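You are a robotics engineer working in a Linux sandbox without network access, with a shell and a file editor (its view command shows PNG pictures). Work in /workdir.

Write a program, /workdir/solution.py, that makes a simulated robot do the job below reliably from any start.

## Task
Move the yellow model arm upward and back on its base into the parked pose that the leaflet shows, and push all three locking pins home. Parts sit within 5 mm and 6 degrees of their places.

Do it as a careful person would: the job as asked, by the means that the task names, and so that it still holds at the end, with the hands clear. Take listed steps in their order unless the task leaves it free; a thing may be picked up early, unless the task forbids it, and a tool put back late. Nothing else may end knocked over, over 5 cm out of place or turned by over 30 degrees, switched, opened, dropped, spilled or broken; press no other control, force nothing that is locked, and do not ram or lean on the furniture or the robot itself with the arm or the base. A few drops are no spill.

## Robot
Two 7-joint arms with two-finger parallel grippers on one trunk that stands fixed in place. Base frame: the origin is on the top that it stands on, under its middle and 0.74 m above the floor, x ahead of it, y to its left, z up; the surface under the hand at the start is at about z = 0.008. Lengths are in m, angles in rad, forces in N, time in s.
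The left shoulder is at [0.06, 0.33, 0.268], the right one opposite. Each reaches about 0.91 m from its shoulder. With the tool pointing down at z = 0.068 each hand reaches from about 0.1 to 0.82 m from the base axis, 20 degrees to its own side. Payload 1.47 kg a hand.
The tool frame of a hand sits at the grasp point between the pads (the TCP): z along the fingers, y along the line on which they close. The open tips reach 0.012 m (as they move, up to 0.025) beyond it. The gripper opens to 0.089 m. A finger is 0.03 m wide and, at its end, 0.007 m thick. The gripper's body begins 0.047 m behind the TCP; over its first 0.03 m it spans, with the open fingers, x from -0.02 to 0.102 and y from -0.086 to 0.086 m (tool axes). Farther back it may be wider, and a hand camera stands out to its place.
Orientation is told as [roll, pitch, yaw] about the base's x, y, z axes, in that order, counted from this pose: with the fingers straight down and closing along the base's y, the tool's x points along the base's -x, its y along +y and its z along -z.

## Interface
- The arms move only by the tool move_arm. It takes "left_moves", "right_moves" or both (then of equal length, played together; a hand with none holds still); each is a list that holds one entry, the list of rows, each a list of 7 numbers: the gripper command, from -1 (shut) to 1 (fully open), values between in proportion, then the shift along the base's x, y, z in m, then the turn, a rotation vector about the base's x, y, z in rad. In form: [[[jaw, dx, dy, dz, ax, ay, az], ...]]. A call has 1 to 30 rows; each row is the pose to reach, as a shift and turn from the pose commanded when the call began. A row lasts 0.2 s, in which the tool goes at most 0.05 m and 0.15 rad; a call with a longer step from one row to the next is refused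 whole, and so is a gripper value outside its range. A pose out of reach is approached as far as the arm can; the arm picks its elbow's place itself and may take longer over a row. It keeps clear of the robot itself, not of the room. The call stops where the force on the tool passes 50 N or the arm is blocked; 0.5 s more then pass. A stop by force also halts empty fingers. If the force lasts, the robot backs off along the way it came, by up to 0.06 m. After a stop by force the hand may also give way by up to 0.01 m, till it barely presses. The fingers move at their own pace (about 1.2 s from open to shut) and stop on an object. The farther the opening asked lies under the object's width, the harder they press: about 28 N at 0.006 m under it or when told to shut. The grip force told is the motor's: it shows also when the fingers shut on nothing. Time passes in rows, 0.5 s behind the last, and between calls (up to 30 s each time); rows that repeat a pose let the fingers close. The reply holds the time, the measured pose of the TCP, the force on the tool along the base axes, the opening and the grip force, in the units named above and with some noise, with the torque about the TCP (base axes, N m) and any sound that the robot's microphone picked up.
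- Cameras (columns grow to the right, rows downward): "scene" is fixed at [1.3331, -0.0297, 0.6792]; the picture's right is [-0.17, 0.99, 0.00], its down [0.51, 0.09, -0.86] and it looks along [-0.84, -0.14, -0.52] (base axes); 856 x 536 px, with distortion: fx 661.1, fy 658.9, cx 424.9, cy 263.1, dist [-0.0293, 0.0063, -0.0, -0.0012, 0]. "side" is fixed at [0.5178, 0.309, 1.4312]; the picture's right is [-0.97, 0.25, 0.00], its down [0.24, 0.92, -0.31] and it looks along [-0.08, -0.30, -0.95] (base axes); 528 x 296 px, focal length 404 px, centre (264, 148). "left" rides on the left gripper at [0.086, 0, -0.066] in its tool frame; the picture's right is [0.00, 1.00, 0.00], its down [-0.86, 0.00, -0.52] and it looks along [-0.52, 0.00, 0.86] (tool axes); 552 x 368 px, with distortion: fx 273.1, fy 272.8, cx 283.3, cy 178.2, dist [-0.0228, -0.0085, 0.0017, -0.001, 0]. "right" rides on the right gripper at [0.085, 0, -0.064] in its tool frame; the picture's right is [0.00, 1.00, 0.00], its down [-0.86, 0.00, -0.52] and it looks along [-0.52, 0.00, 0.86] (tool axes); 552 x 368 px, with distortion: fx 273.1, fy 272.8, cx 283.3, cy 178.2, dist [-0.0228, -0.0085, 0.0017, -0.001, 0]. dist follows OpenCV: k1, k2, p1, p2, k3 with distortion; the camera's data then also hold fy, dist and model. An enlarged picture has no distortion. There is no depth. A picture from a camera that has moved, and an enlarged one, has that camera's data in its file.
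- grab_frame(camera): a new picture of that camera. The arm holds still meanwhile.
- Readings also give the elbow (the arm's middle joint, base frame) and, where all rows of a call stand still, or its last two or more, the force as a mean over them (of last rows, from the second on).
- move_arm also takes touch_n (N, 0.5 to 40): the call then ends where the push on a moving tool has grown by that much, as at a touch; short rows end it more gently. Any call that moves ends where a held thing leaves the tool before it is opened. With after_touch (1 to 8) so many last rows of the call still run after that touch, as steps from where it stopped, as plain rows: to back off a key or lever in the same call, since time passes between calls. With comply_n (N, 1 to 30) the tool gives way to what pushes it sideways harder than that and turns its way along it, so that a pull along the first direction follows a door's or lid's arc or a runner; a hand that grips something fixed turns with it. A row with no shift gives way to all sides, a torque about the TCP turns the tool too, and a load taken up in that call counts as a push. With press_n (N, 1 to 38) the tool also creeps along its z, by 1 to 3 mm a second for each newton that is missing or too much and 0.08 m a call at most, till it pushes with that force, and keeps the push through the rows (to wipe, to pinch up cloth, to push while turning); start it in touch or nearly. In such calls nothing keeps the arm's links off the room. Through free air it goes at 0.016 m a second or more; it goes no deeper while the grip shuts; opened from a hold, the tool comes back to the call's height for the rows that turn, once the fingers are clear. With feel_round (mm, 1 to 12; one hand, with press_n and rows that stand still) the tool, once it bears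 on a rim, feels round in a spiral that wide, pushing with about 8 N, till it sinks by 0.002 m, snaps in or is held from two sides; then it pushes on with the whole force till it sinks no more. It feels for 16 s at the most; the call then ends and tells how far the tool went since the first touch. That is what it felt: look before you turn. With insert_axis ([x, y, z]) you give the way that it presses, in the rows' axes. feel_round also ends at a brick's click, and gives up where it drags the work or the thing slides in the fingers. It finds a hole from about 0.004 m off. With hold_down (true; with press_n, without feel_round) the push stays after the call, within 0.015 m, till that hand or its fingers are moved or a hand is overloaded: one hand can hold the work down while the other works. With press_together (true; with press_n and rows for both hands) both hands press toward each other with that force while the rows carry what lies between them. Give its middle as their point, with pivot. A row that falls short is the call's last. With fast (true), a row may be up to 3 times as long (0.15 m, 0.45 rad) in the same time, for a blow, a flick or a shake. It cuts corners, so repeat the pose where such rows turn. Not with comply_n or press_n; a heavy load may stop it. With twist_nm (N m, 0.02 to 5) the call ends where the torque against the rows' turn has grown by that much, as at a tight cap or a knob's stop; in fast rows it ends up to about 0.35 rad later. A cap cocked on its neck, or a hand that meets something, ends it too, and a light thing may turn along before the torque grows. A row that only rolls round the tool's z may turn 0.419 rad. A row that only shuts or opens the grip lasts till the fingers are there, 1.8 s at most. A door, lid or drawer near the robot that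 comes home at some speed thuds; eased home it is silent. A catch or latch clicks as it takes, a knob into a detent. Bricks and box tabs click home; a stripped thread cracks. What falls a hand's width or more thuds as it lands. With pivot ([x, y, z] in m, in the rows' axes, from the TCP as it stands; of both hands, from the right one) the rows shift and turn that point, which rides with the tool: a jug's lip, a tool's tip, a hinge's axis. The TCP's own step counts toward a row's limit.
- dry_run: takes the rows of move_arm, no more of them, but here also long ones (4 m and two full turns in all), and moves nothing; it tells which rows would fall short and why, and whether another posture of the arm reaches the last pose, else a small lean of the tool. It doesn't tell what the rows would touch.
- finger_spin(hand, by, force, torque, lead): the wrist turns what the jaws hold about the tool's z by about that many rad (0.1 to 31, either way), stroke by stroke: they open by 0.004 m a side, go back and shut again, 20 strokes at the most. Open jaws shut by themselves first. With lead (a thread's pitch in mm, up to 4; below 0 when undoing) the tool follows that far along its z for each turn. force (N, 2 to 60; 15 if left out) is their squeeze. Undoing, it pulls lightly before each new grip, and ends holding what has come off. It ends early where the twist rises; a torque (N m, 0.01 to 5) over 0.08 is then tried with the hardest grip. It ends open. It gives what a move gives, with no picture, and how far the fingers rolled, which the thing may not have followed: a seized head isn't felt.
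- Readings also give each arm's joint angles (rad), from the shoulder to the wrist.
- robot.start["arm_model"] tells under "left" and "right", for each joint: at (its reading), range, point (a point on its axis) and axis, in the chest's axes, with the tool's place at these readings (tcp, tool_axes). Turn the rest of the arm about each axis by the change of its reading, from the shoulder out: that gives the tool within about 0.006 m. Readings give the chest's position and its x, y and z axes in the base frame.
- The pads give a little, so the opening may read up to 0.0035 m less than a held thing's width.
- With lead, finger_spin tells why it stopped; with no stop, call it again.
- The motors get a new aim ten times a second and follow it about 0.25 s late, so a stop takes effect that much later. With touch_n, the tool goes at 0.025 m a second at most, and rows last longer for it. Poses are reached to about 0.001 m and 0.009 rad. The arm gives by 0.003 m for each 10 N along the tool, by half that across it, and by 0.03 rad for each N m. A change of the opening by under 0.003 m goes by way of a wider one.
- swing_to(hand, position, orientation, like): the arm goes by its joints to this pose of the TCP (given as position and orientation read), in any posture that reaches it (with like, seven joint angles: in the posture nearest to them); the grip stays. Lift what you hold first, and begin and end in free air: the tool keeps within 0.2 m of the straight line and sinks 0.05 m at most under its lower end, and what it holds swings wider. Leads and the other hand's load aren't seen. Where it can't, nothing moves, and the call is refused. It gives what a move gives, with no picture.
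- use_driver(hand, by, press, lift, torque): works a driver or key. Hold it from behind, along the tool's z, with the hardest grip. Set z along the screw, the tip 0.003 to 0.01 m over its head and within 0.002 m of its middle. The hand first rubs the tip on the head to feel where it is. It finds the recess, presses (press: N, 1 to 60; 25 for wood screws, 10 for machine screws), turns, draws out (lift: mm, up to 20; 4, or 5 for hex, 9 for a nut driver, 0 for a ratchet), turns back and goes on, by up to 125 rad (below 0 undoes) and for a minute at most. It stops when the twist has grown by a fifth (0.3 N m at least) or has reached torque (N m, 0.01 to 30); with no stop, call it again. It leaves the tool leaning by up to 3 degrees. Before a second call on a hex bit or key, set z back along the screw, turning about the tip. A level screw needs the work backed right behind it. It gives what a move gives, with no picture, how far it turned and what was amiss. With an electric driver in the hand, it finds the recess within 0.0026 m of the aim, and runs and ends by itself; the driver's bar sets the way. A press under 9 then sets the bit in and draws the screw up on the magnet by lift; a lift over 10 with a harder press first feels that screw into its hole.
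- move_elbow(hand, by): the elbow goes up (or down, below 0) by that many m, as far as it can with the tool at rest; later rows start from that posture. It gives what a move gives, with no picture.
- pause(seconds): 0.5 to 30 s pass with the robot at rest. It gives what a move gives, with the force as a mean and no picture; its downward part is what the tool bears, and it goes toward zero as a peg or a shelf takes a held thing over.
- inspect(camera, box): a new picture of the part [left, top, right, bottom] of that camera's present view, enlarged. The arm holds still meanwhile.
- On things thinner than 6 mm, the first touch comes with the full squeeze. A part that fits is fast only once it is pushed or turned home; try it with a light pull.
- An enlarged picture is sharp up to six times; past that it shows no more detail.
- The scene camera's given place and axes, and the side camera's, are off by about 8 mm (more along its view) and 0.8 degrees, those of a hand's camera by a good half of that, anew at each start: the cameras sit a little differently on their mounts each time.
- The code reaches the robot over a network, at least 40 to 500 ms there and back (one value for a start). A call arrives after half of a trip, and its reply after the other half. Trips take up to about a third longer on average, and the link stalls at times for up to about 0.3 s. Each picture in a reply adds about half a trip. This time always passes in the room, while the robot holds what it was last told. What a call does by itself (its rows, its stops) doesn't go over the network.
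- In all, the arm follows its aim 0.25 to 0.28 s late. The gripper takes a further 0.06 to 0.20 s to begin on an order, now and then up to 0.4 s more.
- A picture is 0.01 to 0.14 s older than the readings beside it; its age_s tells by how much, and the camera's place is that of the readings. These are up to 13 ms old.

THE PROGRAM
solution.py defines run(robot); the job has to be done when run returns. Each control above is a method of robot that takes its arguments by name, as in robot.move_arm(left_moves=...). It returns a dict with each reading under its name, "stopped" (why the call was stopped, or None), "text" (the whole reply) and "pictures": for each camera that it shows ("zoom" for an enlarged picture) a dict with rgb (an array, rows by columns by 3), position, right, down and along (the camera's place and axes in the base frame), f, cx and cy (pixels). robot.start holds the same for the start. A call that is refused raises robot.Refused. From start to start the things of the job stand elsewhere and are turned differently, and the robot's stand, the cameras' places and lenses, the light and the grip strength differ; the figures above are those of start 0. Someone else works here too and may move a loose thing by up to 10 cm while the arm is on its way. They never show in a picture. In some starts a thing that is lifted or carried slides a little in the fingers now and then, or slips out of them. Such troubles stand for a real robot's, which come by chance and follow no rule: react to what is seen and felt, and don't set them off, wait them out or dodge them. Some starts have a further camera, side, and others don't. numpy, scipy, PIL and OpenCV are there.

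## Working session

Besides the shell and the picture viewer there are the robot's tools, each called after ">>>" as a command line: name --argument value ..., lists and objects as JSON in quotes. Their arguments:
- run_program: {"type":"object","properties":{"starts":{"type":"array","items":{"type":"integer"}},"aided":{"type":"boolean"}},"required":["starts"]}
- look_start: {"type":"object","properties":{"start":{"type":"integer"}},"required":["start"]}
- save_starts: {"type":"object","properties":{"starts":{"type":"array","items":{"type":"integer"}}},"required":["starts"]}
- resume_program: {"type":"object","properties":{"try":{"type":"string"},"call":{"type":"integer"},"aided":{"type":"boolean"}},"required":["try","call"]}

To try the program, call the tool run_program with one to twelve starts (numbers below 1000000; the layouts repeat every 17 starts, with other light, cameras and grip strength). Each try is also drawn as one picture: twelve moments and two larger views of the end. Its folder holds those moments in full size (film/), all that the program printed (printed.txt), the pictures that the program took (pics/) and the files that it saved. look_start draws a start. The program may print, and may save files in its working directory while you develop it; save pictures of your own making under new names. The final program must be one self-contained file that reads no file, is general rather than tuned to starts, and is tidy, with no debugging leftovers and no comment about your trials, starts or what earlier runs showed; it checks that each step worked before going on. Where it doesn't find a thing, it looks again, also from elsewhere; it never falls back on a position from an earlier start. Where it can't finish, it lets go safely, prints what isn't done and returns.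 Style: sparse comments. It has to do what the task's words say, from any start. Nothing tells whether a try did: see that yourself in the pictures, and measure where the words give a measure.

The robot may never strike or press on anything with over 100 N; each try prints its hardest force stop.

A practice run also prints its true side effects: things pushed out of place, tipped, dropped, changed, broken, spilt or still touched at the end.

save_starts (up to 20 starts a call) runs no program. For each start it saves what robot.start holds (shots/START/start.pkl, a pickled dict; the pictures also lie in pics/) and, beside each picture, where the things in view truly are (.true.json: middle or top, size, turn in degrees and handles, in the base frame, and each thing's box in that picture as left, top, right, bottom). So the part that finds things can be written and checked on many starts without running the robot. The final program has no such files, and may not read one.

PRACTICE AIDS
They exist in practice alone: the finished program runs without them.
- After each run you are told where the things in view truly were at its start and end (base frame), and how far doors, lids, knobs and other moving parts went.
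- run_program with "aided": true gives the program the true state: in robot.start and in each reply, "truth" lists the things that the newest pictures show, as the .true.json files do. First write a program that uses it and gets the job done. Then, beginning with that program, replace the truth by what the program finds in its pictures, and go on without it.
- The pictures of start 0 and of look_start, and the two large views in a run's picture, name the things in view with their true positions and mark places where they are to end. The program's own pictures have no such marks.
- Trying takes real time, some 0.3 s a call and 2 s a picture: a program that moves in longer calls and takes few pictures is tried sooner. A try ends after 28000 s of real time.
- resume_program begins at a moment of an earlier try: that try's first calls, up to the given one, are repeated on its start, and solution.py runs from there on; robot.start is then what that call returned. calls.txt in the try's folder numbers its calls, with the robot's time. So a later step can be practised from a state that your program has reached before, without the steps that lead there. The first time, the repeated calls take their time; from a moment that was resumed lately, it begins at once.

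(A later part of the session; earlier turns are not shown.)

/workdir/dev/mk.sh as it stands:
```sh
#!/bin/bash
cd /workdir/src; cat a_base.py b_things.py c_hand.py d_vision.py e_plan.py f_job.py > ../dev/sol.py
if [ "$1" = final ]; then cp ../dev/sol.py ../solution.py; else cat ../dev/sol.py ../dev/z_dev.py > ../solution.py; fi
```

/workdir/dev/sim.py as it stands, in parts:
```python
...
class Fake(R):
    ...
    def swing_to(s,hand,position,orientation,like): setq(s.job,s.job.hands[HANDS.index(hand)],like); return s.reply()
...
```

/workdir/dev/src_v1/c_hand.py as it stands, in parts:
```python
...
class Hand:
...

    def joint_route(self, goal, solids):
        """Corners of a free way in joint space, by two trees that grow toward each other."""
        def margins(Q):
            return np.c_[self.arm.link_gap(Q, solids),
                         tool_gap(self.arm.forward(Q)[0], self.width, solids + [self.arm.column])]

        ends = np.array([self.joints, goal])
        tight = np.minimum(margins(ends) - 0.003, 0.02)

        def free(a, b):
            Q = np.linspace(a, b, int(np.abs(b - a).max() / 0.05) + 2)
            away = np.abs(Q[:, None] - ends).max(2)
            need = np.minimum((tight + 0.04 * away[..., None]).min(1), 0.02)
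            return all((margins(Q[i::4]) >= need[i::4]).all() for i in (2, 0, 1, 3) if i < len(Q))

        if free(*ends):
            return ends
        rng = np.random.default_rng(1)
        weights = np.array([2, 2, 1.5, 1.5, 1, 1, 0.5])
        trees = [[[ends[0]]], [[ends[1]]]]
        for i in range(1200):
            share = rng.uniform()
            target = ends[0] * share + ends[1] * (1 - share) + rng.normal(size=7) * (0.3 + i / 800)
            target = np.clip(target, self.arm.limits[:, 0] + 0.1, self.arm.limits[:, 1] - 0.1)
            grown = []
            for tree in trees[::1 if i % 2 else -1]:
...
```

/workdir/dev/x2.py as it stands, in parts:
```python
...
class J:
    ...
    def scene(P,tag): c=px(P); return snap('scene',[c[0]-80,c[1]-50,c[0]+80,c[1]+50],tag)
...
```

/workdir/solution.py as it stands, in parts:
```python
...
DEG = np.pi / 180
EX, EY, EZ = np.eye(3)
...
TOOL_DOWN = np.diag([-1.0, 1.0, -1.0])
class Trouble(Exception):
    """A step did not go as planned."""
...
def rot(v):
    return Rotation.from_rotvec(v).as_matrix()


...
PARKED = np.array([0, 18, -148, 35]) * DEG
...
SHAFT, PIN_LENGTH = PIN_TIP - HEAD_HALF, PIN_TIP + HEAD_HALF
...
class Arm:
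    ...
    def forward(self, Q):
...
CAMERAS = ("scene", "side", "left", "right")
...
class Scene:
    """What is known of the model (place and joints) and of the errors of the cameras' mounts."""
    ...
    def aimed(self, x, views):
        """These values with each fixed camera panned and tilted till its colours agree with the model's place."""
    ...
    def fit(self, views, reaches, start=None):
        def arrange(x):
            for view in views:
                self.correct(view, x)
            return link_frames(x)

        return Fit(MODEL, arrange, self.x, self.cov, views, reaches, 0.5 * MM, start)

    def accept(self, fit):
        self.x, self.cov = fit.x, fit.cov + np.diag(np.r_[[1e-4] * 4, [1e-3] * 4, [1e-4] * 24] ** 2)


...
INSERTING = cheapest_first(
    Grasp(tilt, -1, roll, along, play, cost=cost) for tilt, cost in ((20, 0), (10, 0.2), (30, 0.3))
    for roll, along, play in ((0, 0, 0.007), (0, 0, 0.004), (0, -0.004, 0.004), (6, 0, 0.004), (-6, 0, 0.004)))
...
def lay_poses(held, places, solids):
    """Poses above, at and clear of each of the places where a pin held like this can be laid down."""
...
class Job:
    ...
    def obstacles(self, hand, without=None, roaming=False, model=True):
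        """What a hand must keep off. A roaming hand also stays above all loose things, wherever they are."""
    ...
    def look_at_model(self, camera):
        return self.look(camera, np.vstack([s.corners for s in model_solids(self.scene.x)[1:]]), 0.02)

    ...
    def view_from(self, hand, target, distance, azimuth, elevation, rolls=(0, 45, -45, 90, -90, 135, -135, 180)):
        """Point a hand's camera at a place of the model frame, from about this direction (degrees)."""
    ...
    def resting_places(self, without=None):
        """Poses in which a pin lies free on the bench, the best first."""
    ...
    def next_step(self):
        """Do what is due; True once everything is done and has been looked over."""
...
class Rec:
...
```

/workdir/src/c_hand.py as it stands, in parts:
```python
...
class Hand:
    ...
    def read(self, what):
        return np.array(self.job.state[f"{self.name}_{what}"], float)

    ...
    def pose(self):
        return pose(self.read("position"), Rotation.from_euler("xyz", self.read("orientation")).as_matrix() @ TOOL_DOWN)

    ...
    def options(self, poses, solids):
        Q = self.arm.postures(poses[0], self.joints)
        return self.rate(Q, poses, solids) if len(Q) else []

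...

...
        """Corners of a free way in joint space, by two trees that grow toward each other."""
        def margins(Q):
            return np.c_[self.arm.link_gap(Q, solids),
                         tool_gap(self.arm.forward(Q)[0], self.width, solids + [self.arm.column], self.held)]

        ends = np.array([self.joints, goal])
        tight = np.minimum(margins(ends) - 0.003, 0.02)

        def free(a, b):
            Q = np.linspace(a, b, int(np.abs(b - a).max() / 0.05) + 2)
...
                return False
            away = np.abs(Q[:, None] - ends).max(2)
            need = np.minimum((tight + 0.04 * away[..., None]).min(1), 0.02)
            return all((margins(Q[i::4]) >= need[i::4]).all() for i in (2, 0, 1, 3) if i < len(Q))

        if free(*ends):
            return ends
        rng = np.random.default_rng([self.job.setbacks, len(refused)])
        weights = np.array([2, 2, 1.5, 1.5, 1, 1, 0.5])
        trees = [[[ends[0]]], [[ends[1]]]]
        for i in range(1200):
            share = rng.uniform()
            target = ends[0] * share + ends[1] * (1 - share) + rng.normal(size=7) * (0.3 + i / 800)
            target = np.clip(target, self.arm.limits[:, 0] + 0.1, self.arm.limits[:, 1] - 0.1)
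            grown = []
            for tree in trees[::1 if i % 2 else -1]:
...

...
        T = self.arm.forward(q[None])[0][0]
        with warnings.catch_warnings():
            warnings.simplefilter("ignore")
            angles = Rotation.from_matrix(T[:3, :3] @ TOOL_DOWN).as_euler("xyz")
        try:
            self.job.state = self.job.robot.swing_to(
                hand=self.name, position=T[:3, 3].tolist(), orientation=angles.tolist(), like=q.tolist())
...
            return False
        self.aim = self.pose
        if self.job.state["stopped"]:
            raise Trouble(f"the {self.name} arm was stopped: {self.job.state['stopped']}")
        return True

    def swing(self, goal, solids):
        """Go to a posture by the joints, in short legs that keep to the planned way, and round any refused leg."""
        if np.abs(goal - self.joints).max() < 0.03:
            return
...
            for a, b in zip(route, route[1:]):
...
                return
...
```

```bash
cd /workdir; python - <<'E'
def sub(p,a,b):
    s=open(p).read(); assert s.count(a)==1,(p,a); open(p,'w').write(s.replace(a,b))
p='src/c_hand.py'
sub(p,'''    def joint_route(self, goal, solids):''','''    def joint_route(self, goal, solids, refused):''')
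sub(p,'''            away = np.abs(Q[:, None] - ends).max(2)
''','''            if any(np.abs(Q - (c + d) / 2).max(1).min() < 0.4 * np.abs(d - c).max() for c, d in refused):
                return False
            away = np.abs(Q[:, None] - ends).max(2)
''')
sub(p,'''np.random.default_rng(1)''','''np.random.default_rng([self.job.setbacks, len(refused)])''')
s=open(p).read(); i=s.index('    def swing(self')
s=s[:i]+'''    def swing_leg(self, q):
        """False if the robot refuses to swing to this posture."""
        T = self.arm.forward(q[None])[0][0]
        with warnings.catch_warnings():
            warnings.simplefilter("ignore")
            angles = Rotation.from_matrix(T[:3, :3] @ TOOL_DOWN).as_euler("xyz")
        try:
            self.job.state = self.job.robot.swing_to(
                hand=self.name, position=T[:3, 3].tolist(), orientation=angles.tolist(), like=q.tolist())
        except self.job.robot.Refused:
            return False
        self.aim = self.pose
        if self.job.state["stopped"]:
            raise Trouble(f"the {self.name} arm was stopped: {self.job.state['stopped']}")
        return True

    def swing(self, goal, solids):
        """Go to a posture by the joints, in short legs that keep to the planned way, and round legs that are refused."""
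        if np.abs(goal - self.joints).max() < 0.03:
            return
        refused = []
        while len(refused) < 4:
            route, legs = self.joint_route(goal, solids, refused), []
            for a, b in zip(route, route[1:]):
                count = int(np.abs((b - a) * [2, 2, 1.5, 1.5, 1, 1, 0.7]).max() / 0.9) + 1
                legs += list(np.linspace(a, b, count + 1)[1:])
            stuck = next((q for q in legs if not self.swing_leg(q)), None)
            if stuck is None:
                return
            refused.append((self.joints, stuck))
        raise Trouble(f"the {self.name} arm would not swing")


'''
s=s.replace("in short legs that keep to the planned way, and round legs that are refused.","in short legs that keep to the planned way, and round any refused leg.")
open(p,'w').write(s)
E
cat > dev/z_resume.py <<'E'

def resumed(robot, where, done):
    rec=Rec(robot); start=dict(robot.start); start['pictures']={}
    for c in CAMERAS:
        try: start['pictures'][c]=robot.grab_frame(camera=c)['pictures'][c]
        except robot.Refused: pass
    rec.start=start; job=Job(rec); job.scene=Scene(np.r_[where,0,-45*DEG]); job.scene.x[4:8]=PARKED; job.scene.cov[:4,:4]*=1e-2
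    job.entered={i:SHAFT for i in done}; job.home=set(done); job.tried={i:None for i in done}
    return job
E
dev/mk.sh; cat dev/z_resume.py >> solution.py; cat >> solution.py <<'E'
def run(robot):
    job=resumed(robot,(.396,-.184),(0,1)); h=job.left; h.opening=0; h.held=INSERTING[0].pin; job.rack=pose((.262,.021,0),rot(135*DEG*EZ)); q0=h.joints
    goals=[h.options(p,job.obstacles(h))[:1] for p in lay_poses(h.held,job.resting_places(),job.obstacles(h))]
    goals=[g[0][1] for g in goals if g][:3]+[np.array([0.59,0.1,-0.11,1.87,-1.04,0.29,-0.35])]
    for g in goals:
        for q in (g,q0):
            n=job.robot.n
            try: h.swing(q,job.obstacles(h,roaming=True)); print('ok',q,job.robot.n-n,np.abs(h.joints-q).max().round(2))
            except Trouble as e: print('FAIL',q,e)
E
```

```text
(no output)
```

>>> resume_program --try "026_start33" --call 208

```text
start 33: the program ran to its end; ended at 441 s after 52 calls; force stops 0; side effects: ma pin1 is still touched; picture: runs/029_start33/film.png
truly, at the start (base frame, m): locking pin middle [0.233, -0.081, 0.009], turned -101.0 degrees; locking pin middle [0.372, 0.022, 0.009], turned -133.0 degrees; locking pin middle [0.311, 0.146, 0.009], turned -48.0 degrees; model upper arm middle [0.46, -0.19, 0.172], turned to -55.0 degrees (shut -55.0, open 18.0); model turret middle [0.39, -0.192, 0.1], turned to 28.0 degrees (shut -40.0, open 60.0); model forearm middle [0.538, -0.245, 0.196], turned to -98.0 degrees (shut -148.0, open -60.0); model wrist middle [0.593, -0.233, 0.08], turned to -27.0 degrees (shut -50.0, open 35.0); locking pin rack middle [0.262, 0.021, 0.017], turned 135.0 degrees
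truly, at the end (base frame, m): locking pin middle [0.396, -0.11, 0.062], turned -72.0 degrees; locking pin middle [0.571, -0.181, 0.416], turned -150.0 degrees; locking pin middle [0.398, -0.168, 0.157], turned 138.0 degrees; model forearm middle [0.364, -0.175, 0.268], turned to -148.3 degrees (shut -148.0, open -60.0); model wrist middle [0.456, -0.228, 0.197], turned to 34.3 degrees (shut -50.0, open 35.0); model upper arm middle [0.388, -0.158, 0.201], turned to 18.3 degrees (shut -55.0, open 18.0); model turret middle [0.387, -0.188, 0.1], turned to 0.0 degrees (shut -40.0, open 60.0); leaflet middle [0.62, -0.641, 0.133], turned 135.0 degrees
truly, parts that move: model upper arm turns from -55 (shut) to 18 (open) degrees: -55 at the start, -55 to 18.3 on the way, 18.3 at the end; model turret turns from -40 (shut) to 60 (open) degrees: 28 at the start, 0 to 28 on the way, 0 at the end; model forearm turns from -148 (shut) to -60 (open) degrees: -98 at the start, -148.3 to -98 on the way, -148.3 at the end; model wrist turns from -50 (shut) to 35 (open) degrees: -27 at the start, -27 to 34.3 on the way, 34.3 at the end
607, 0.354, -0.093, 1.478, -1.841, -0.476, -1.155] -> [0.6, 0.24, -0.05, 1.79, -1.15, 0.01, -0.62] [0.618, -0.093, 0.369] it found no way there; nothing moved
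ok [0.6 0.  0.  2.4 0.2 1.  0.5] 4 0.1
   REFUSED left [0.663, 0.243, -0.117, 1.798, -1.143, 0.005, -0.621] -> [0.61, 0.35, -0.09, 1.48, -1.84, -0.48, -1.16] [0.551, -0.157, 0.412] it found no way there; nothing moved
   REFUSED left [0.496, 0.806, -0.391, 1.595, -1.094, -0.01, -0.559] -> [0.51, 0.66, -0.79, 1.7, -1.67, -0.29, -1.14] [0.742, 0.33, 0.167] it found no way there; nothing moved
ok [ 0.6  0.4 -0.1  1.5 -1.8 -0.5 -1.2] 6 0.03
   REFUSED left [0.583, 0.354, -0.061, 1.48, -1.847, -0.469, -1.157] -> [0.67, 0.26, -0.07, 1.77, -1.23, 0.04, -0.78] [0.602, -0.119, 0.362] it found no way there; nothing moved
ok [ 0.9  0.1 -0.1  2.4 -0.   1.1 -0. ] 6 0.01
   REFUSED left [0.667, 0.26, -0.068, 1.77, -1.229, 0.045, -0.787] -> [0.61, 0.35, -0.09, 1.48, -1.84, -0.48, -1.16] [0.551, -0.157, 0.412] it found no way there; nothing moved
   REFUSED left [0.485, 0.813, -0.335, 1.573, -1.182, 0.031, -0.672] -> [0.51, 0.67, -0.79, 1.7, -1.69, -0.28, -1.18] [0.742, 0.335, 0.16] it found no way there; nothing moved
   REFUSED left [0.485, 0.813, -0.335, 1.573, -1.182, 0.031, -0.672] -> [0.49, 0.45, -0.18, 1.29, -1.63, -0.55, -0.9] [0.646, -0.091, 0.473] it found no way there; nothing moved
   REFUSED left [0.45, 0.113, -0.318, 1.634, -1.272, 0.257, -0.836] -> [0.32, 0.26, 0.01, 1.14, -1.73, -0.48, -0.46] [0.605, -0.042, 0.676] it found no way there; nothing moved
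FAIL [ 0.6  0.4 -0.1  1.5 -1.8 -0.5 -1.2] the left arm would not swing
ok [ 0.8  0.   0.1  2.4 -0.3  1.  -0.5] 2 0.06
   REFUSED left [0.649, 0.337, -0.017, 1.723, -1.246, 0.222, -0.787] -> [0.61, 0.35, -0.09, 1.48, -1.84, -0.48, -1.16] [0.551, -0.157, 0.412] it found no way there; nothing moved
ok [ 0.6  0.4 -0.1  1.5 -1.8 -0.5 -1.2] 6 0.01
   REFUSED left [0.6, 0.353, -0.087, 1.482, -1.833, -0.476, -1.166] -> [0.59, 0.1, -0.11, 1.87, -1.04, 0.29, -0.35] [0.649, 0.02, 0.394] it found no way there; nothing moved
ok [ 0.6  0.1 -0.1  1.9 -1.   0.3 -0.3] 2 0.04
   REFUSED left [0.548, 0.099, -0.065, 1.868, -1.051, 0.297, -0.342] -> [0.61, 0.35, -0.09, 1.48, -1.84, -0.48, -1.16] [0.551, -0.157, 0.412] it found no way there; nothing moved
   REFUSED left [0.405, 0.693, -0.351, 1.655, -1.014, 0.204, -0.36] -> [0.48, 0.62, -0.79, 1.73, -1.64, -0.2, -1.05] [0.746, 0.378, 0.183] it found no way there; nothing moved
ok [ 0.6  0.4 -0.1  1.5 -1.8 -0.5 -1.2] 4 0.01
```

```bash
cd /workdir; sed -i 's/while len(refused) < 4:/while len(refused) < 6:/' src/c_hand.py; dev/mk.sh; cat dev/z_resume.py >> solution.py; cat >> solution.py <<'E'
def run(robot):
    job=resumed(robot,(.396,-.184),(0,1)); job.left.opening=0; views=[]
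    for az,el,rolls in ((165,60,(180,135,-135,90)),(140,35,(90,60,120)),(120,35,(-90,-60,-120))):
        job.view_from(job.left,(.06,.03,.12),.36,az,el,rolls); views.append(job.look_at_model('left'))
    views.append(job.look_at_model('scene')); fit=job.scene.fit(views,(16,12,8,6,4,3,2)); fit=job.scene.fit(views,(12,8,6,4,3,2),job.scene.aimed(fit.x,views)); job.scene.accept(fit); job.calibrated.add(job.left)
    for _ in range(8):
        try:
            if job.next_step(): print('DONE'); break
        except Trouble as e: print(e)
E
```

```text
(no output)
```

>>> resume_program --try "023_start1019" --call 185 --aided true

```text
start 1019: the program ran to its end; ended at 535 s after 102 calls; force stops 0; side effects: none; picture: runs/030_start1019/film.png
truly, at the start (base frame, m): locking pin middle [0.233, -0.081, 0.009], turned -101.0 degrees; locking pin middle [0.372, 0.022, 0.009], turned -133.0 degrees; locking pin middle [0.311, 0.146, 0.009], turned -48.0 degrees; model upper arm middle [0.46, -0.19, 0.172], turned to -55.0 degrees (shut -55.0, open 18.0); model turret middle [0.39, -0.192, 0.1], turned to 28.0 degrees (shut -40.0, open 60.0); model forearm middle [0.538, -0.245, 0.196], turned to -98.0 degrees (shut -148.0, open -60.0); locking pin rack middle [0.262, 0.021, 0.017], turned 135.0 degrees; model wrist middle [0.593, -0.233, 0.08], turned to -27.0 degrees (shut -50.0, open 35.0)
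truly, at the end (base frame, m): locking pin middle [0.396, -0.111, 0.062], turned -37.0 degrees; locking pin middle [0.399, -0.168, 0.157], turned 136.0 degrees; locking pin middle [0.374, -0.144, 0.26], turned -42.0 degrees; model upper arm middle [0.388, -0.158, 0.201], turned to 18.3 degrees (shut -55.0, open 18.0); locking pin rack middle [0.262, 0.021, 0.017], turned 135.0 degrees; model forearm middle [0.364, -0.175, 0.268], turned to -148.3 degrees (shut -148.0, open -60.0); model turret middle [0.387, -0.188, 0.1], turned to -0.0 degrees (shut -40.0, open 60.0); model wrist middle [0.456, -0.229, 0.197], turned to 33.8 degrees (shut -50.0, open 35.0); leaflet middle [0.62, -0.641, 0.133], turned 135.0 degrees
truly, parts that move: model upper arm turns from -55 (shut) to 18 (open) degrees: -55 at the start, -55 to 18.3 on the way, 18.3 at the end; model turret turns from -40 (shut) to 60 (open) degrees: 28 at the start, -0.2 to 29.7 on the way, -0 at the end; model forearm turns from -148 (shut) to -60 (open) degrees: -98 at the start, -148.3 to -98 on the way, -148.3 at the end; model wrist turns from -50 (shut) to 35 (open) degrees: -27 at the start, -28 to 34.5 on the way, 33.8 at the end
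[22 368s cpu0.2] measure_pin left  [-232.4   91.1    8.9] h-173 r-1 err [-0.2  0.1 -0.5] tilt 88.7/90 yaw -0.2
[22 368s cpu0.4] scan left  pins 1 rack [-239.9   50.3]
[26 378s cpu0.6] shift_pin 2  
[32 411s cpu0.6] measure_pin left  [-232.5   91.2    8.9] h-173 r0 err [-0.2  0.2  0.1] tilt 89.8/90 yaw -0.4
[32 411s cpu0.8] scan left  pins 1 rack [-239.6   51.5]
[36 423s cpu0.9] slide left  
[36 423s cpu25.4] nudge_pin  
[40 426s cpu0.2] measure_pin left  [-268.4   91.     8.9] h-172 r0 err [0.9 0.1 0.1] tilt 89.8/90 yaw -0.1
[40 426s cpu0.4] scan left  pins 1 rack [-239.5   50.5]
   grasp left [-268.4   91.     8.9] h-172 r0 tilt -0 way [-0. -1. -0.] roll 0 open 0.078 cost 1.28 [-0.3 -0.8  1.2  2.7  0.9  1.   1.1]
[47 440s cpu0.2] measure_pin left  [-268.    90.4    8.9] h-172 r-0 err [ 0.8 -0.8 -0.1] tilt 89.8/90 yaw 0.2
[47 440s cpu0.4] scan left  pins 1 rack [-240.   51.]
[53 451s cpu0.5] pick left  True w 0.066
   joints off 0.01 step 0.05
   guarded 3 STOP short 1.5 F [-0.2  1.4  0.4]
[58 462s cpu0.0] lay_down left  
[58 462s cpu3.2] shift_pin 2  
[64 471s cpu0.2] measure_pin left  [-259.6  140.1    8.9] h-135 r-1 err [ 0.5  0.3 -0.4] tilt 89.0/90 yaw -0.0
[64 471s cpu0.4] scan left  pins 1 rack [-239.9   50.5]
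   grasp left [-259.6  140.1    8.9] h-135 r-1 tilt 20 way [-0.9  0.   0.3] roll 0 open 0.032 cost 0.00 [ 0.7  0.  -0.1  2.3  0.2  1.   0.5]
[71 481s cpu0.2] measure_pin left  [-259.3  139.6    8.9] h-135 r-2 err [ 0.3 -0.2 -0.7] tilt 88.1/90 yaw -0.2
[71 481s cpu0.3] scan left  pins 1 rack [-239.5   52.2]
[77 492s cpu0.4] pick left  True w 0.0178
   joints off 0.01 step 0.16
   held: sup [0.75, 0.7, 0.69] shift [0.1 0.  2.1] pitch -1.8 err [-0.8 -1.   0.3] tilt 88.4/91 yaw -3.1
[83 509s cpu0.2] insert 2  depth 28.0 psi 240
   guarded 6 STOP short 11.0 F [0.1 1.2 0.4]
[87 520s cpu0.0] push_home 2  
[98 532s cpu0.4] measure_joints  [  -0.2   18.2 -148.3   34.2] [-0.0, 18.3, -148.3, 33.8] [ 396.2 -184.2    0.1]
   seated 0.044
   seated 0.044
   seated 0.044
[98 532s cpu0.6] check_model  
DONE
```

```bash
cd /workdir; dev/mk.sh final; awk 'length>120{print FNR": "$0}' solution.py; grep -c "Rec\|pickle\|truth" solution.py; cd dev; (OMP_NUM_THREADS=1 timeout 560 python sim.py 0 1 2 3 4 5 6 > /tmp/a.txt 2>&1 &) ; OMP_NUM_THREADS=1 timeout 560 python sim.py 7 8 9 10 11 12 13 14 15 16 > /tmp/b.txt 2>&1; sleep 45; cat /tmp/a.txt /tmp/b.txt
```

```text
0
0 None ok 21s L(-211,153,16) L(-360,6,-135) L(-202,-83,149)shift0.0 L(-260,140,-135) 
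1 None ok 70s L(-197,116,103) L(-271,-36,178)shiftE1.1 L(-180,140,180) L(-102,-133,180)shift0.0 L(-200,-60,-90) 
2 None ok 11s L(-145,167,163) L(-228,143,164) L(-235,-15,-153) 
3 None ok 71s L(-182,-134,-27)shift0.0 L(-200,-60,135) L(-216,127,-4) L(-118,22,91)shiftE1.1 L(-180,140,180) 
4 None ok 40s L(-222,188,-137) L(-372,134,-32)shift0.5 L(-180,140,90) L(-253,-58,1)shiftE1.1 L(-200,-60,0) 
5 None ok 4s L(-167,104,77) L(-343,173,132) L(-194,-121,70)shift0.3 L(-260,120,-90) 
6 None ok 9s L(-192,-99,67) L(-154,115,167)shift0.0 L(-260,140,-135) L(-322,-62,-33)shift0.9 L(-260,140,-135) 
7 None ok 10s L(-210,192,-169) L(-297,180,-15) L(-143,-61,-111)shift0.3 L(-260,140,-135) 
8 None ok 49s L(-221,159,-168) L(-168,-87,-3)shift0.0 L(-180,140,-135) L(-392,151,-7)shift0.8 L(-180,140,90) 
9 None ok 8s L(-211,233,-87) L(-234,182,-74) L(-345,141,91) 
10 None ok 31s L(-195,153,93) L(-124,118,-52) L(-394,12,-55)shiftE1.1 L(-180,140,135) 
11 None ok 11s L(-149,139,10) L(-338,186,-91) L(-231,-34,155) 
12 None ok 6s L(-354,36,109) L(-212,-135,-132) L(-402,22,-33) 
13 None ok 11s L(-285,-64,-167) L(-171,-47,-114) L(-181,3,-145)shift1.2 L(-260,140,-135) 
14 None ok 55s L(-176,123,148) L(-321,124,30)shift0.3 L(-180,140,180) L(-434,-10,-14)shift0.3 L(-180,140,-135) 
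15 None ok 8s L(-141,-20,63) L(-281,270,-113) L(-349,46,-132) 
16 None ok 10s L(-206,-55,34) L(-295,151,87) L(-185,128,2) 
```

```bash
cd /workdir; cp solution.py /tmp/sol_before.py; dev/mk.sh final; cmp solution.py /tmp/sol_before.py && echo same; wc solution.py; ls runs | tail -5
```

```text
same
 1870 11358 91416 solution.py
026_start27
026_start33
028_start33
029_start33
030_start1019
```

```bash
cd /workdir; sed -n 1,420p solution.py
```

```text
"""Park the yellow training arm as its leaflet shows and push the three locking pins home."""
import warnings
from functools import lru_cache
from itertools import islice, permutations, product

import cv2
import numpy as np
from scipy.ndimage import gaussian_filter1d
from scipy.spatial import ConvexHull
from scipy.spatial.transform import Rotation

MM = 0.001
DEG = np.pi / 180
EX, EY, EZ = np.eye(3)
HANDS = ("left", "right")
TOOL_DOWN = np.diag([-1.0, 1.0, -1.0])


class Trouble(Exception):
    """A step did not go as planned."""


# ---------------------------------------------------------------- geometry

def unit(v):
    v = np.asarray(v, float)
    return v / np.maximum(np.linalg.norm(v, axis=-1, keepdims=True), 1e-12)


def cross(a, b):
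    return a[..., [1, 2, 0]] * b[..., [2, 0, 1]] - a[..., [2, 0, 1]] * b[..., [1, 2, 0]]


def rot(v):
    return Rotation.from_rotvec(v).as_matrix()


def rotvec(R):
    return Rotation.from_matrix(R).as_rotvec()


def pose(p=(0, 0, 0), R=np.eye(3)):
    T = np.eye(4)
    T[:3, :3], T[:3, 3] = R, p
    return T


def axes(z, x):
    z = unit(z)
    x = unit(x - z * (x @ z))
    return np.column_stack([x, cross(z, x), z])


def square_to(d):
    return axes(d, np.eye(3)[np.argmin(np.abs(d))])


def place(T, points):
    return np.asarray(points) @ T[:3, :3].T + T[:3, 3]


def moved(T, shift):
    return pose(T[:3, 3] + shift, T[:3, :3])


def inv(T):
    return np.linalg.inv(T)


def dense(poses, step=0.02, turn=0.08):
    out = [poses[0]]
    for B in poses[1:]:
        A = out[-1]
        d, w = B[:3, 3] - A[:3, 3], rotvec(B[:3, :3] @ A[:3, :3].T)
        n = max(1, int(np.ceil(max(np.linalg.norm(d) / step, np.linalg.norm(w) / turn) - 1e-6)))
        s = np.arange(1, n + 1)[:, None] / n
        out += [pose(p, R) for p, R in zip(A[:3, 3] + s * d, rot(s * w) @ A[:3, :3])]
    return np.array(out)


def circle(u, v, r, n=32):
    a = np.arange(n) * 2 * np.pi / n
    return np.c_[u + r * np.cos(a), v + r * np.sin(a)]


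def oblong(u0, u1, v0, v1, cut=0):
    corners = [(u, v, np.sign(u0 + u1 - 2 * u), np.sign(v0 + v1 - 2 * v)) for u in (u0, u1) for v in (v0, v1)]
    return np.unique([p for u, v, a, b in corners for p in ((u + a * cut, v), (u, v + b * cut))], axis=0)


def prism(outline, low, high, axis, bevel=0):
    """Corners in m of a prism given in mm; with a bevel, outline is a function of the inset."""
    layers = [(low, outline), (high, outline)] if not bevel else [
        (low, outline(bevel)), (low + bevel, outline(0)), (high - bevel, outline(0)), (high, outline(bevel))]
    return np.vstack([np.insert(np.asarray(o, float), axis, h, axis=1) for h, o in layers]) * MM


def box(x0, x1, y0, y1, z0, z1):
    return prism(oblong(x0, x1, y0, y1), z0, z1, 2)


class Solid:
    """A convex body. Its colour is Yellow, blacK, Light, Steel, Red or Grey."""

    def __init__(self, name, corners, colour="G", planes=None):
        self.name, self.corners, self.colour = name, corners, colour
        self.planes = np.unique(ConvexHull(corners).equations.round(7), axis=0) if planes is None else planes
        self.low, self.high = corners.min(0), corners.max(0)

    def at(self, T):
        normals = self.planes[:, :3] @ T[:3, :3].T
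        planes = np.c_[normals, self.planes[:, 3] - normals @ T[:3, 3]]
        return Solid(self.name, place(T, self.corners), self.colour, planes)

    def skin(self, spacing):
        points = []
        for a, b, c in self.corners[ConvexHull(self.corners).simplices]:
            n = int(np.ceil(max(map(np.linalg.norm, (b - a, c - b, a - c))) / spacing * 2))
            i, j = np.triu_indices(n + 1)
            points.append(a + np.outer(i, b - a) / n + np.outer(n - j, c - a) / n)
        points = np.vstack(points)
        first = np.unique(np.round(points / spacing), axis=0, return_index=True)[1]
        return np.vstack([self.corners, points[first]])


def gap(points, radii, solids, enough=0.03):
    """Least free distance from each row of balls to the solids."""
    flat = points.reshape(-1, 3)
    r = np.broadcast_to(radii, points.shape[:-1]).reshape(-1)
    best = np.full(len(flat), enough)
    reach = (r + enough)[:, None]
    low, high = flat - reach, flat + reach
    all_low, all_high = low.min(0), high.max(0)
    for s in solids:
        if (all_high < s.low).any() or (all_low > s.high).any():
            continue
        near = np.flatnonzero(((high > s.low) & (low < s.high)).all(1))
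        if len(near):
            d = (flat[near] @ s.planes[:, :3].T + s.planes[:, 3]).max(1) - r[near]
            best[near] = np.minimum(best[near], d)
    return best.reshape(points.shape[:-1]).min(-1)


def first_hit(solids, eye, rays, reach=1e9):
    """Index of the solid that each ray meets first within its reach, or -1."""
    depth = np.full((len(solids) + 1, len(rays)), np.inf)
    depth[-1] = reach
    for i, s in enumerate(solids):
        middle = (s.low + s.high) / 2 - eye
        near = np.flatnonzero(np.linalg.norm(cross(rays, middle), axis=1) < np.linalg.norm(s.high - s.low) / 2)
        slope = rays[near] @ s.planes[:, :3].T
        t = -(s.planes[:, :3] @ eye + s.planes[:, 3]) / np.where(np.abs(slope) < 1e-12, 1e-12, slope)
        enter, leave = np.where(slope < 0, t, -np.inf).max(1), np.where(slope >= 0, t, np.inf).min(1)
        depth[i, near] = np.where((enter < leave) & (enter > 0), enter, np.inf)
    hit = depth.argmin(0)
    return np.where(hit == len(solids), -1, hit)


# ---------------------------------------------------------------- the things of the job

# Model frame: origin on the table under the turret's axis, x to the pallet, y to the pin side.
# Joints: turret, upper arm, forearm, wrist. Each link's z runs along it.
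TURRET, UPPER, FORE, WRIST = range(4)
JOINT_NAMES = ("turret", "upper arm", "forearm", "wrist")
WORKING = np.array([28, -55, -98, -27]) * DEG
PARKED = np.array([0, 18, -148, 35]) * DEG
LINK_LENGTHS = (0.128, 0.170, 0.140)


def rounded(*discs):
    return lambda inset: np.vstack([circle(u, v, r - inset) for u, v, r in discs])


def tapered(disc, half_width, height):
    return lambda inset: np.vstack([rounded(disc)(inset), [[s * (half_width - inset), height] for s in (-1, 1)]])


MODEL = [(link, Solid(name, corners, colour)) for link, name, colour, corners in (
    (0, "plate", "L", prism(oblong(-105, 255, -99, 185, 4), 0, 8, 2)),
    (0, "flange", "K", prism(oblong(-90, 90, -90, 90, 16), 8, 15, 2)),
    (0, "block", "K", prism(oblong(-76, 76, -76, 76, 14), 15, 56, 2)),
    (1, "disc", "Y", prism(rounded((0, 0, 48), (-52.5, 52.5, 13)), 57, 72, 2, 1.5)),
    (1, "upright", "Y", prism(tapered((0, 128, 42), 42, 72), -26, -2, 1, 2)),
    (1, "motor", "K", prism(rounded((0, 128, 21)), -60, -26, 1, 1.5)),
    (2, "upper", "Y", prism(rounded((0, 0, 30), (0, 170, 23)), 0, 24, 1, 2)),
    (2, "cap", "K", prism(rounded((0, 0, 15)), 23, 28, 1, 1)),
    (2, "cap", "K", prism(rounded((0, 170, 15)), 23, 28, 1, 1)),
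    (2, "label", "K", box(-9, 9, 24, 24.2, 56, 114)),
    (3, "elbow", "Y", prism(rounded((0, 0, 42)), -26, -2, 1, 2)),
    (3, "fore", "Y", prism(tapered((0, 140, 14), 21, 36), -26, -2, 1, 2)),
    (3, "motor", "K", prism(rounded((0, 0, 17)), -52, -26, 1, 1.5)),
    (4, "wrist", "K", prism(tapered((0, 0, 15), 12, 24), 0.5, 23.5, 1, 2)),
    (4, "palm", "K", prism(lambda i: oblong(i - 19, 19 - i, 24 + i, 42 - i), 0, 24, 1, 1)),
    (4, "claw", "S", box(5.5, 13.5, 6, 18, 42, 66)),
    (4, "claw", "S", box(-13.5, -5.5, 6, 18, 42, 66)))]

# Name, link, mouth and way in of each hole, in the leaflet's order.
HOLES = (("turret pin", 1, np.array([-52, 52, 72]) * MM, -EZ),
         ("shoulder pin", 2, np.array([0, 24, 31]) * MM, -EY),
         ("elbow pin", 2, np.array([0, 24, 139]) * MM, -EY))
LOCKED_BY = (TURRET, UPPER, FORE)

# The bench that the model is screwed to, in the model frame.
TABLE = Solid("table", box(-1500, 1500, -700, 250, -60, 0))
FIXTURES = [Solid("pegboard", box(-1500, 1500, -700, -570, 0, 1200)),
            Solid("pallet", box(157, 249, -34, 58, 0, 21) @ rot(-WORKING[TURRET] * EZ)),
            Solid("pallet", box(164, 242, -27, 51, 0, 33) @ rot(-WORKING[TURRET] * EZ)),
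            Solid("leaflet", box(100, 800, -570, -100, 0, 290)),
            Solid("leaflet", box(290, 800, -100, 100, 0, 290))]
# The robot's camera post, in the base frame.
POST = [Solid("post", prism(circle(0, 0, 52, 16), 0, 56, 2)),
        Solid("post", box(-120, 66, -34, 34, 55, 95)),
        Solid("post", np.vstack([box(-30, 15, -21, 21, 90, 91), box(-255, -195, -30, 30, 1000, 1001)]))]

# Pin frame: origin in the middle of the head, z to the tip.
HEAD_R, HEAD_HALF, SHAFT_R, PIN_TIP = 9 * MM, 11 * MM, 4 * MM, 55 * MM
SHAFT, PIN_LENGTH = PIN_TIP - HEAD_HALF, PIN_TIP + HEAD_HALF
PIN = [Solid("head", np.vstack([prism(circle(0, 0, r), -z, z, 2) for r, z in ((9, 9.5), (8.6, 10.6), (7.5, 11))]), "R"),
       Solid("shaft", prism(circle(0, 0, 4), 11, 48, 2), "S"),
       Solid("tip", np.vstack([prism(circle(0, 0, 4), 47.9, 50, 2), prism(circle(0, 0, 2.3), 54.5, 55, 2)]), "S")]
RACK = Solid("rack", prism(oblong(-70, 70, -30, 30, 8), 0, 34, 2))
RACK_PITCH = 50 * MM
RACK_HOLES = np.array([(i * RACK_PITCH, 0, 34 * MM) for i in (-1, 0, 1)])


def link_frames(state):
    """Frames of base, turret, upper arm, forearm and wrist for (x, y, z, yaw, four joints)."""
    def turned(angle, i, j, p=(0, 0, 0)):
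        T = pose(p)
        T[i, i] = T[j, j] = np.cos(angle)
        T[j, i], T[i, j] = np.sin(angle), -np.sin(angle)
        return T

    frames = [turned(state[3], 0, 1, state[:3])]
    frames.append(frames[0] @ turned(state[4], 0, 1))
    for length, angle in zip(LINK_LENGTHS, state[5:8]):
        frames.append(frames[-1] @ turned(angle, 0, 2, length * EZ))
    return frames


def model_solids(state):
    frames = link_frames(state)
    return [solid.at(frames[link]) for link, solid in MODEL]


def pin_solids(T):
    return [solid.at(T) for solid in PIN]


# ---------------------------------------------------------------- the robot's body

PAD_HALF = 16 * MM
FULL_WIDTH = 0.089
HAND_CAMERA = pose([0.086, 0, -0.066], axes(np.array([-0.517, 0, 0.856]), EY))


def fingertip(width):
    """How far the tips reach beyond the TCP."""
    return np.sqrt(0.055 ** 2 - (width / 2 - 0.009) ** 2) - 0.030


@lru_cache(None)
def gripper_solids(width_mm):
    half, tip = width_mm / 2, fingertip(width_mm * MM) / MM
    knuckle = [np.interp(width_mm, (0, 36, 89), v) for v in ((53, 68, 89), (-38, -50, -67))]
    solids = []
    for side in (1, -1):
        mirror = np.array([1, side, 1])
        linkage = [(half + 4, tip - 40), (half + 18, tip - 40), (half + 33, tip - 56), knuckle,
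                   (knuckle[0], knuckle[1] - 12), (40, -80), (8, -60)]
        solids += [Solid("pad", box(-16, 16, half, half + 7, tip - 40, tip) * mirror, "K"),
                   Solid("pad", box(-8, 8, half + 7, half + 14, tip - 46, tip - 8) * mirror, "K"),
                   Solid("linkage", prism(linkage, -14, 14, 0) * mirror, "K")]
    return solids + [
        Solid("body", np.vstack([box(-22, 27, -51, 51, -48, -47), box(-37, 37, -51, 51, -152, -100)])),
        Solid("body", box(-58, -34, -17, 17, -119, -81)),
        Solid("body", prism(circle(0, 0, 55, 10), -200, -150, 2)),
        Solid("camera", prism([(75, -77), (97, -66), (109, -87), (88, -103), (35, -130), (35, -112)], -15, 15, 1))]


@lru_cache(None)
def gripper_skin(width_mm):
    """Points on the gripper and the berth that each needs."""
    grain = {"pad": (5, 0), "linkage": (12, 3), "body": (18, 8), "camera": (12, 6)}
    skins = [(s.skin(grain[s.name][0] * MM), grain[s.name][1] * MM) for s in gripper_solids(width_mm)]
    return np.vstack([p for p, _ in skins]), np.concatenate([np.full(len(p), r) for p, r in skins])


def tool_gap(poses, width, solids, held=None, enough=0.03):
    points, radii = gripper_skin(round(width / MM))
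    if held is not None:
        points = np.vstack([points, place(held, np.outer(np.linspace(0, 0.051, 9), EZ))])
        radii = np.r_[radii, HEAD_R, HEAD_R, np.full(7, SHAFT_R)]
    poses = np.asarray(poses)
    return gap(points @ poses[:, :3, :3].transpose(0, 2, 1) + poses[:, None, :3, 3], radii, solids, enough)


class Arm:
    """Kinematics of one arm, for many postures at once."""

    # Balls that cover the links: between which joints, how far along, and radius.
    BALLS = np.array([(0, 0, 0, 0.09), (0, 2, 0.35, 0.085), (0, 2, 0.7, 0.08), (2, 3, 0.5, 0.095),
                      (3, 4, 0.25, 0.08), (3, 4, 0.5, 0.07), (3, 4, 0.75, 0.07), (4, 4, 0, 0.078),
                      (4, 6, 0.5, 0.068), (7, 7, 0, 0.062), (6, 6, 0, 0.052)])

    def __init__(self, start, hand):
        model = start["arm_model"][hand]
        chest = pose(start["chest position"], np.array(start["chest axes"]).T)
        self.zero, self.limits = np.array(model["at"]), np.array(model["range"])
        self.points = place(chest, model["point"])
        self.axes = unit(np.array(model["axis"]) @ chest[:3, :3].T)
        self.tool = chest @ pose(model["tcp"], rot(rotvec(np.array(model["tool_axes"]).T)))
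        self.skew = np.array([np.cross(np.eye(3), a) for a in self.axes])
        x, y = self.points[0, :2] / MM
        self.column = Solid("column", prism(circle(x, y, 68, 16), 0, 300, 2))

    def forward(self, Q):
        d = (Q - self.zero)[..., None, None]
        turns = np.eye(3) + np.sin(d) * self.skew + (1 - np.cos(d)) * (self.skew @ self.skew)
        T, points, directions = np.tile(np.eye(4), (len(Q), 1, 1)), [], []
        for i, point in enumerate(self.points):
            points.append(T[:, :3, :3] @ point + T[:, :3, 3])
            directions.append(T[:, :3, :3] @ self.axes[i])
            T[:, :3, :3] = T[:, :3, :3] @ turns[:, i]
            T[:, :3, 3] = points[-1] - T[:, :3, :3] @ point
        return T @ self.tool, np.stack(points, 1), np.stack(directions, 1)

    def correction(self, Q, goal, damping=1e-5):
        T, points, directions = self.forward(Q)
        J = np.concatenate([cross(directions, T[:, None, :3, 3] - points), directions], 2)
        error = np.c_[goal[:3, 3] - T[:, :3, 3], rotvec(goal[:3, :3] @ T[:, :3, :3].transpose(0, 2, 1))]
        dq = J @ np.linalg.solve(J.transpose(0, 2, 1) @ J + damping * np.eye(6), error[..., None])
        return dq[..., 0], np.abs(error).max(1)

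    def postures(self, goal, near):
        """Postures of the elbow-up kind that reach a pose."""
        rng = np.random.default_rng(0)
        way = goal[:2, 3] - self.points[0, :2]
        heading = np.arctan2(way[1], way[0]) * np.sign(self.axes[0, 2])
        Q = np.array([heading, 0.2, 0, 1.8, 0, 1.0, 0]) + rng.uniform(-1, 1, (60, 7)) * [.9, .7, 1, .6, 2.4, .9, 3]
        Q[0] = near
        for i in range(36):
            dq, error = self.correction(Q, goal, 1e-3 if i < 24 else 1e-5)
            Q = Q + dq / np.maximum(1, np.abs(dq).max(1) / 0.5)[:, None]
            Q = np.clip(Q, self.limits[:, 0] + 0.05, self.limits[:, 1] - 0.05)
        Q = Q[(error < 2e-4) & (np.abs(Q[:, 2]) < 1.5)]
        return Q[np.sort(np.unique(np.round(Q / 0.3), axis=0, return_index=True)[1])]

    def follow(self, Q, poses):
        """Joint paths along the poses as the robot would take them, and their room to limits and singularities."""
        paths, room = [], np.full(len(Q), 0.5)
        for T in poses:
            before = Q
            for _ in range(3):
                dq, error = self.correction(Q, T)
                Q = Q + np.clip(dq, -1, 1)
                if (error[room > 0] < 0.01).all():
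                    break
            room = np.minimum(room, np.minimum(Q - self.limits[:, 0], self.limits[:, 1] - Q).min(1))
            room = np.minimum(room, np.minimum(1.15 - np.abs(Q[:, 3] - 1.77), 0.45 - np.abs(Q - before).max(1)))
            room[error > 0.01] = -1
            paths.append(Q)
        return np.stack(paths, 1), room

    def balls(self, Q):
        T, points, _ = self.forward(Q)
        points = np.concatenate([points, (points[:, 6] - 0.097 * T[:, :3, 2])[:, None]], 1)
        a, b, share, radii = self.BALLS.T
        a, b = points[:, a.astype(int)], points[:, b.astype(int)]
        return T, a + (b - a) * share[:, None], radii

    def link_gap(self, Q, solids):
        T, centres, radii = self.balls(Q)
        hand = np.array([[0, 0, -0.01], [0, 0, -0.08], [0.085, 0, -0.085]]) @ T[:, :3, :3].transpose(0, 2, 1)
        far = np.concatenate([centres[:, 7:], hand + T[:, None, :3, 3]], 1)
        reach = np.r_[radii[7:], 0.035, 0.055, 0.03][:, None] + radii[:3] - 0.015
        own = (np.linalg.norm(far[:, :, None] - centres[:, None, :3], axis=3) - reach).min((1, 2))
        return np.minimum.reduce([gap(centres[:, 1:], radii[1:], solids, 0.06), own,
                                  gap(centres[:, 6:], radii[6:], [self.column], 0.06)])

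    def solids(self, q, width):
        T, centres, radii = self.balls(q[None])
        ball = unit([p for p in np.ndindex(3, 3, 3) if p != (1, 1, 1)] - np.ones(3)) * 1.1
        return ([Solid("arm", c + r * ball) for c, r in zip(centres[0], radii)] + [self.column]
                + [s.at(T[0]) for s in gripper_solids(round(width / MM))])


# ---------------------------------------------------------------- moving a hand

class Hand:
    """One arm of the robot: its readings, its moves and the planning of them."""

    def __init__(self, job, name):
        self.job, self.name = job, name
        self.arm = Arm(job.robot.start, name)
        self.aim = self.pose
        self.opening = FULL_WIDTH if self.width > 0.085 else self.width
        self.held = None

    def read(self, what):
        return np.array(self.job.state[f"{self.name}_{what}"], float)

    @property
    def pose(self):
        return pose(self.read("position"), Rotation.from_euler("xyz", self.read("orientation")).as_matrix() @ TOOL_DOWN)

    @property
    def joints(self):
        return self.read("joint angles")

    @property
    def width(self):
        return float(np.clip(self.read("width"), 0, FULL_WIDTH))

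    def rows(self, poses):
        jaw, turn, rows = 2 * self.opening / FULL_WIDTH - 1, np.zeros(3), []
        for T in poses:
            short = rotvec(T[:3, :3] @ self.aim[:3, :3].T)
            turn = min(short, short - 2 * np.pi * unit(short), key=lambda w: np.linalg.norm(w - turn))
            rows.append([float(v) for v in (jaw, *(T[:3, 3] - self.aim[:3, 3]), *turn)])
```

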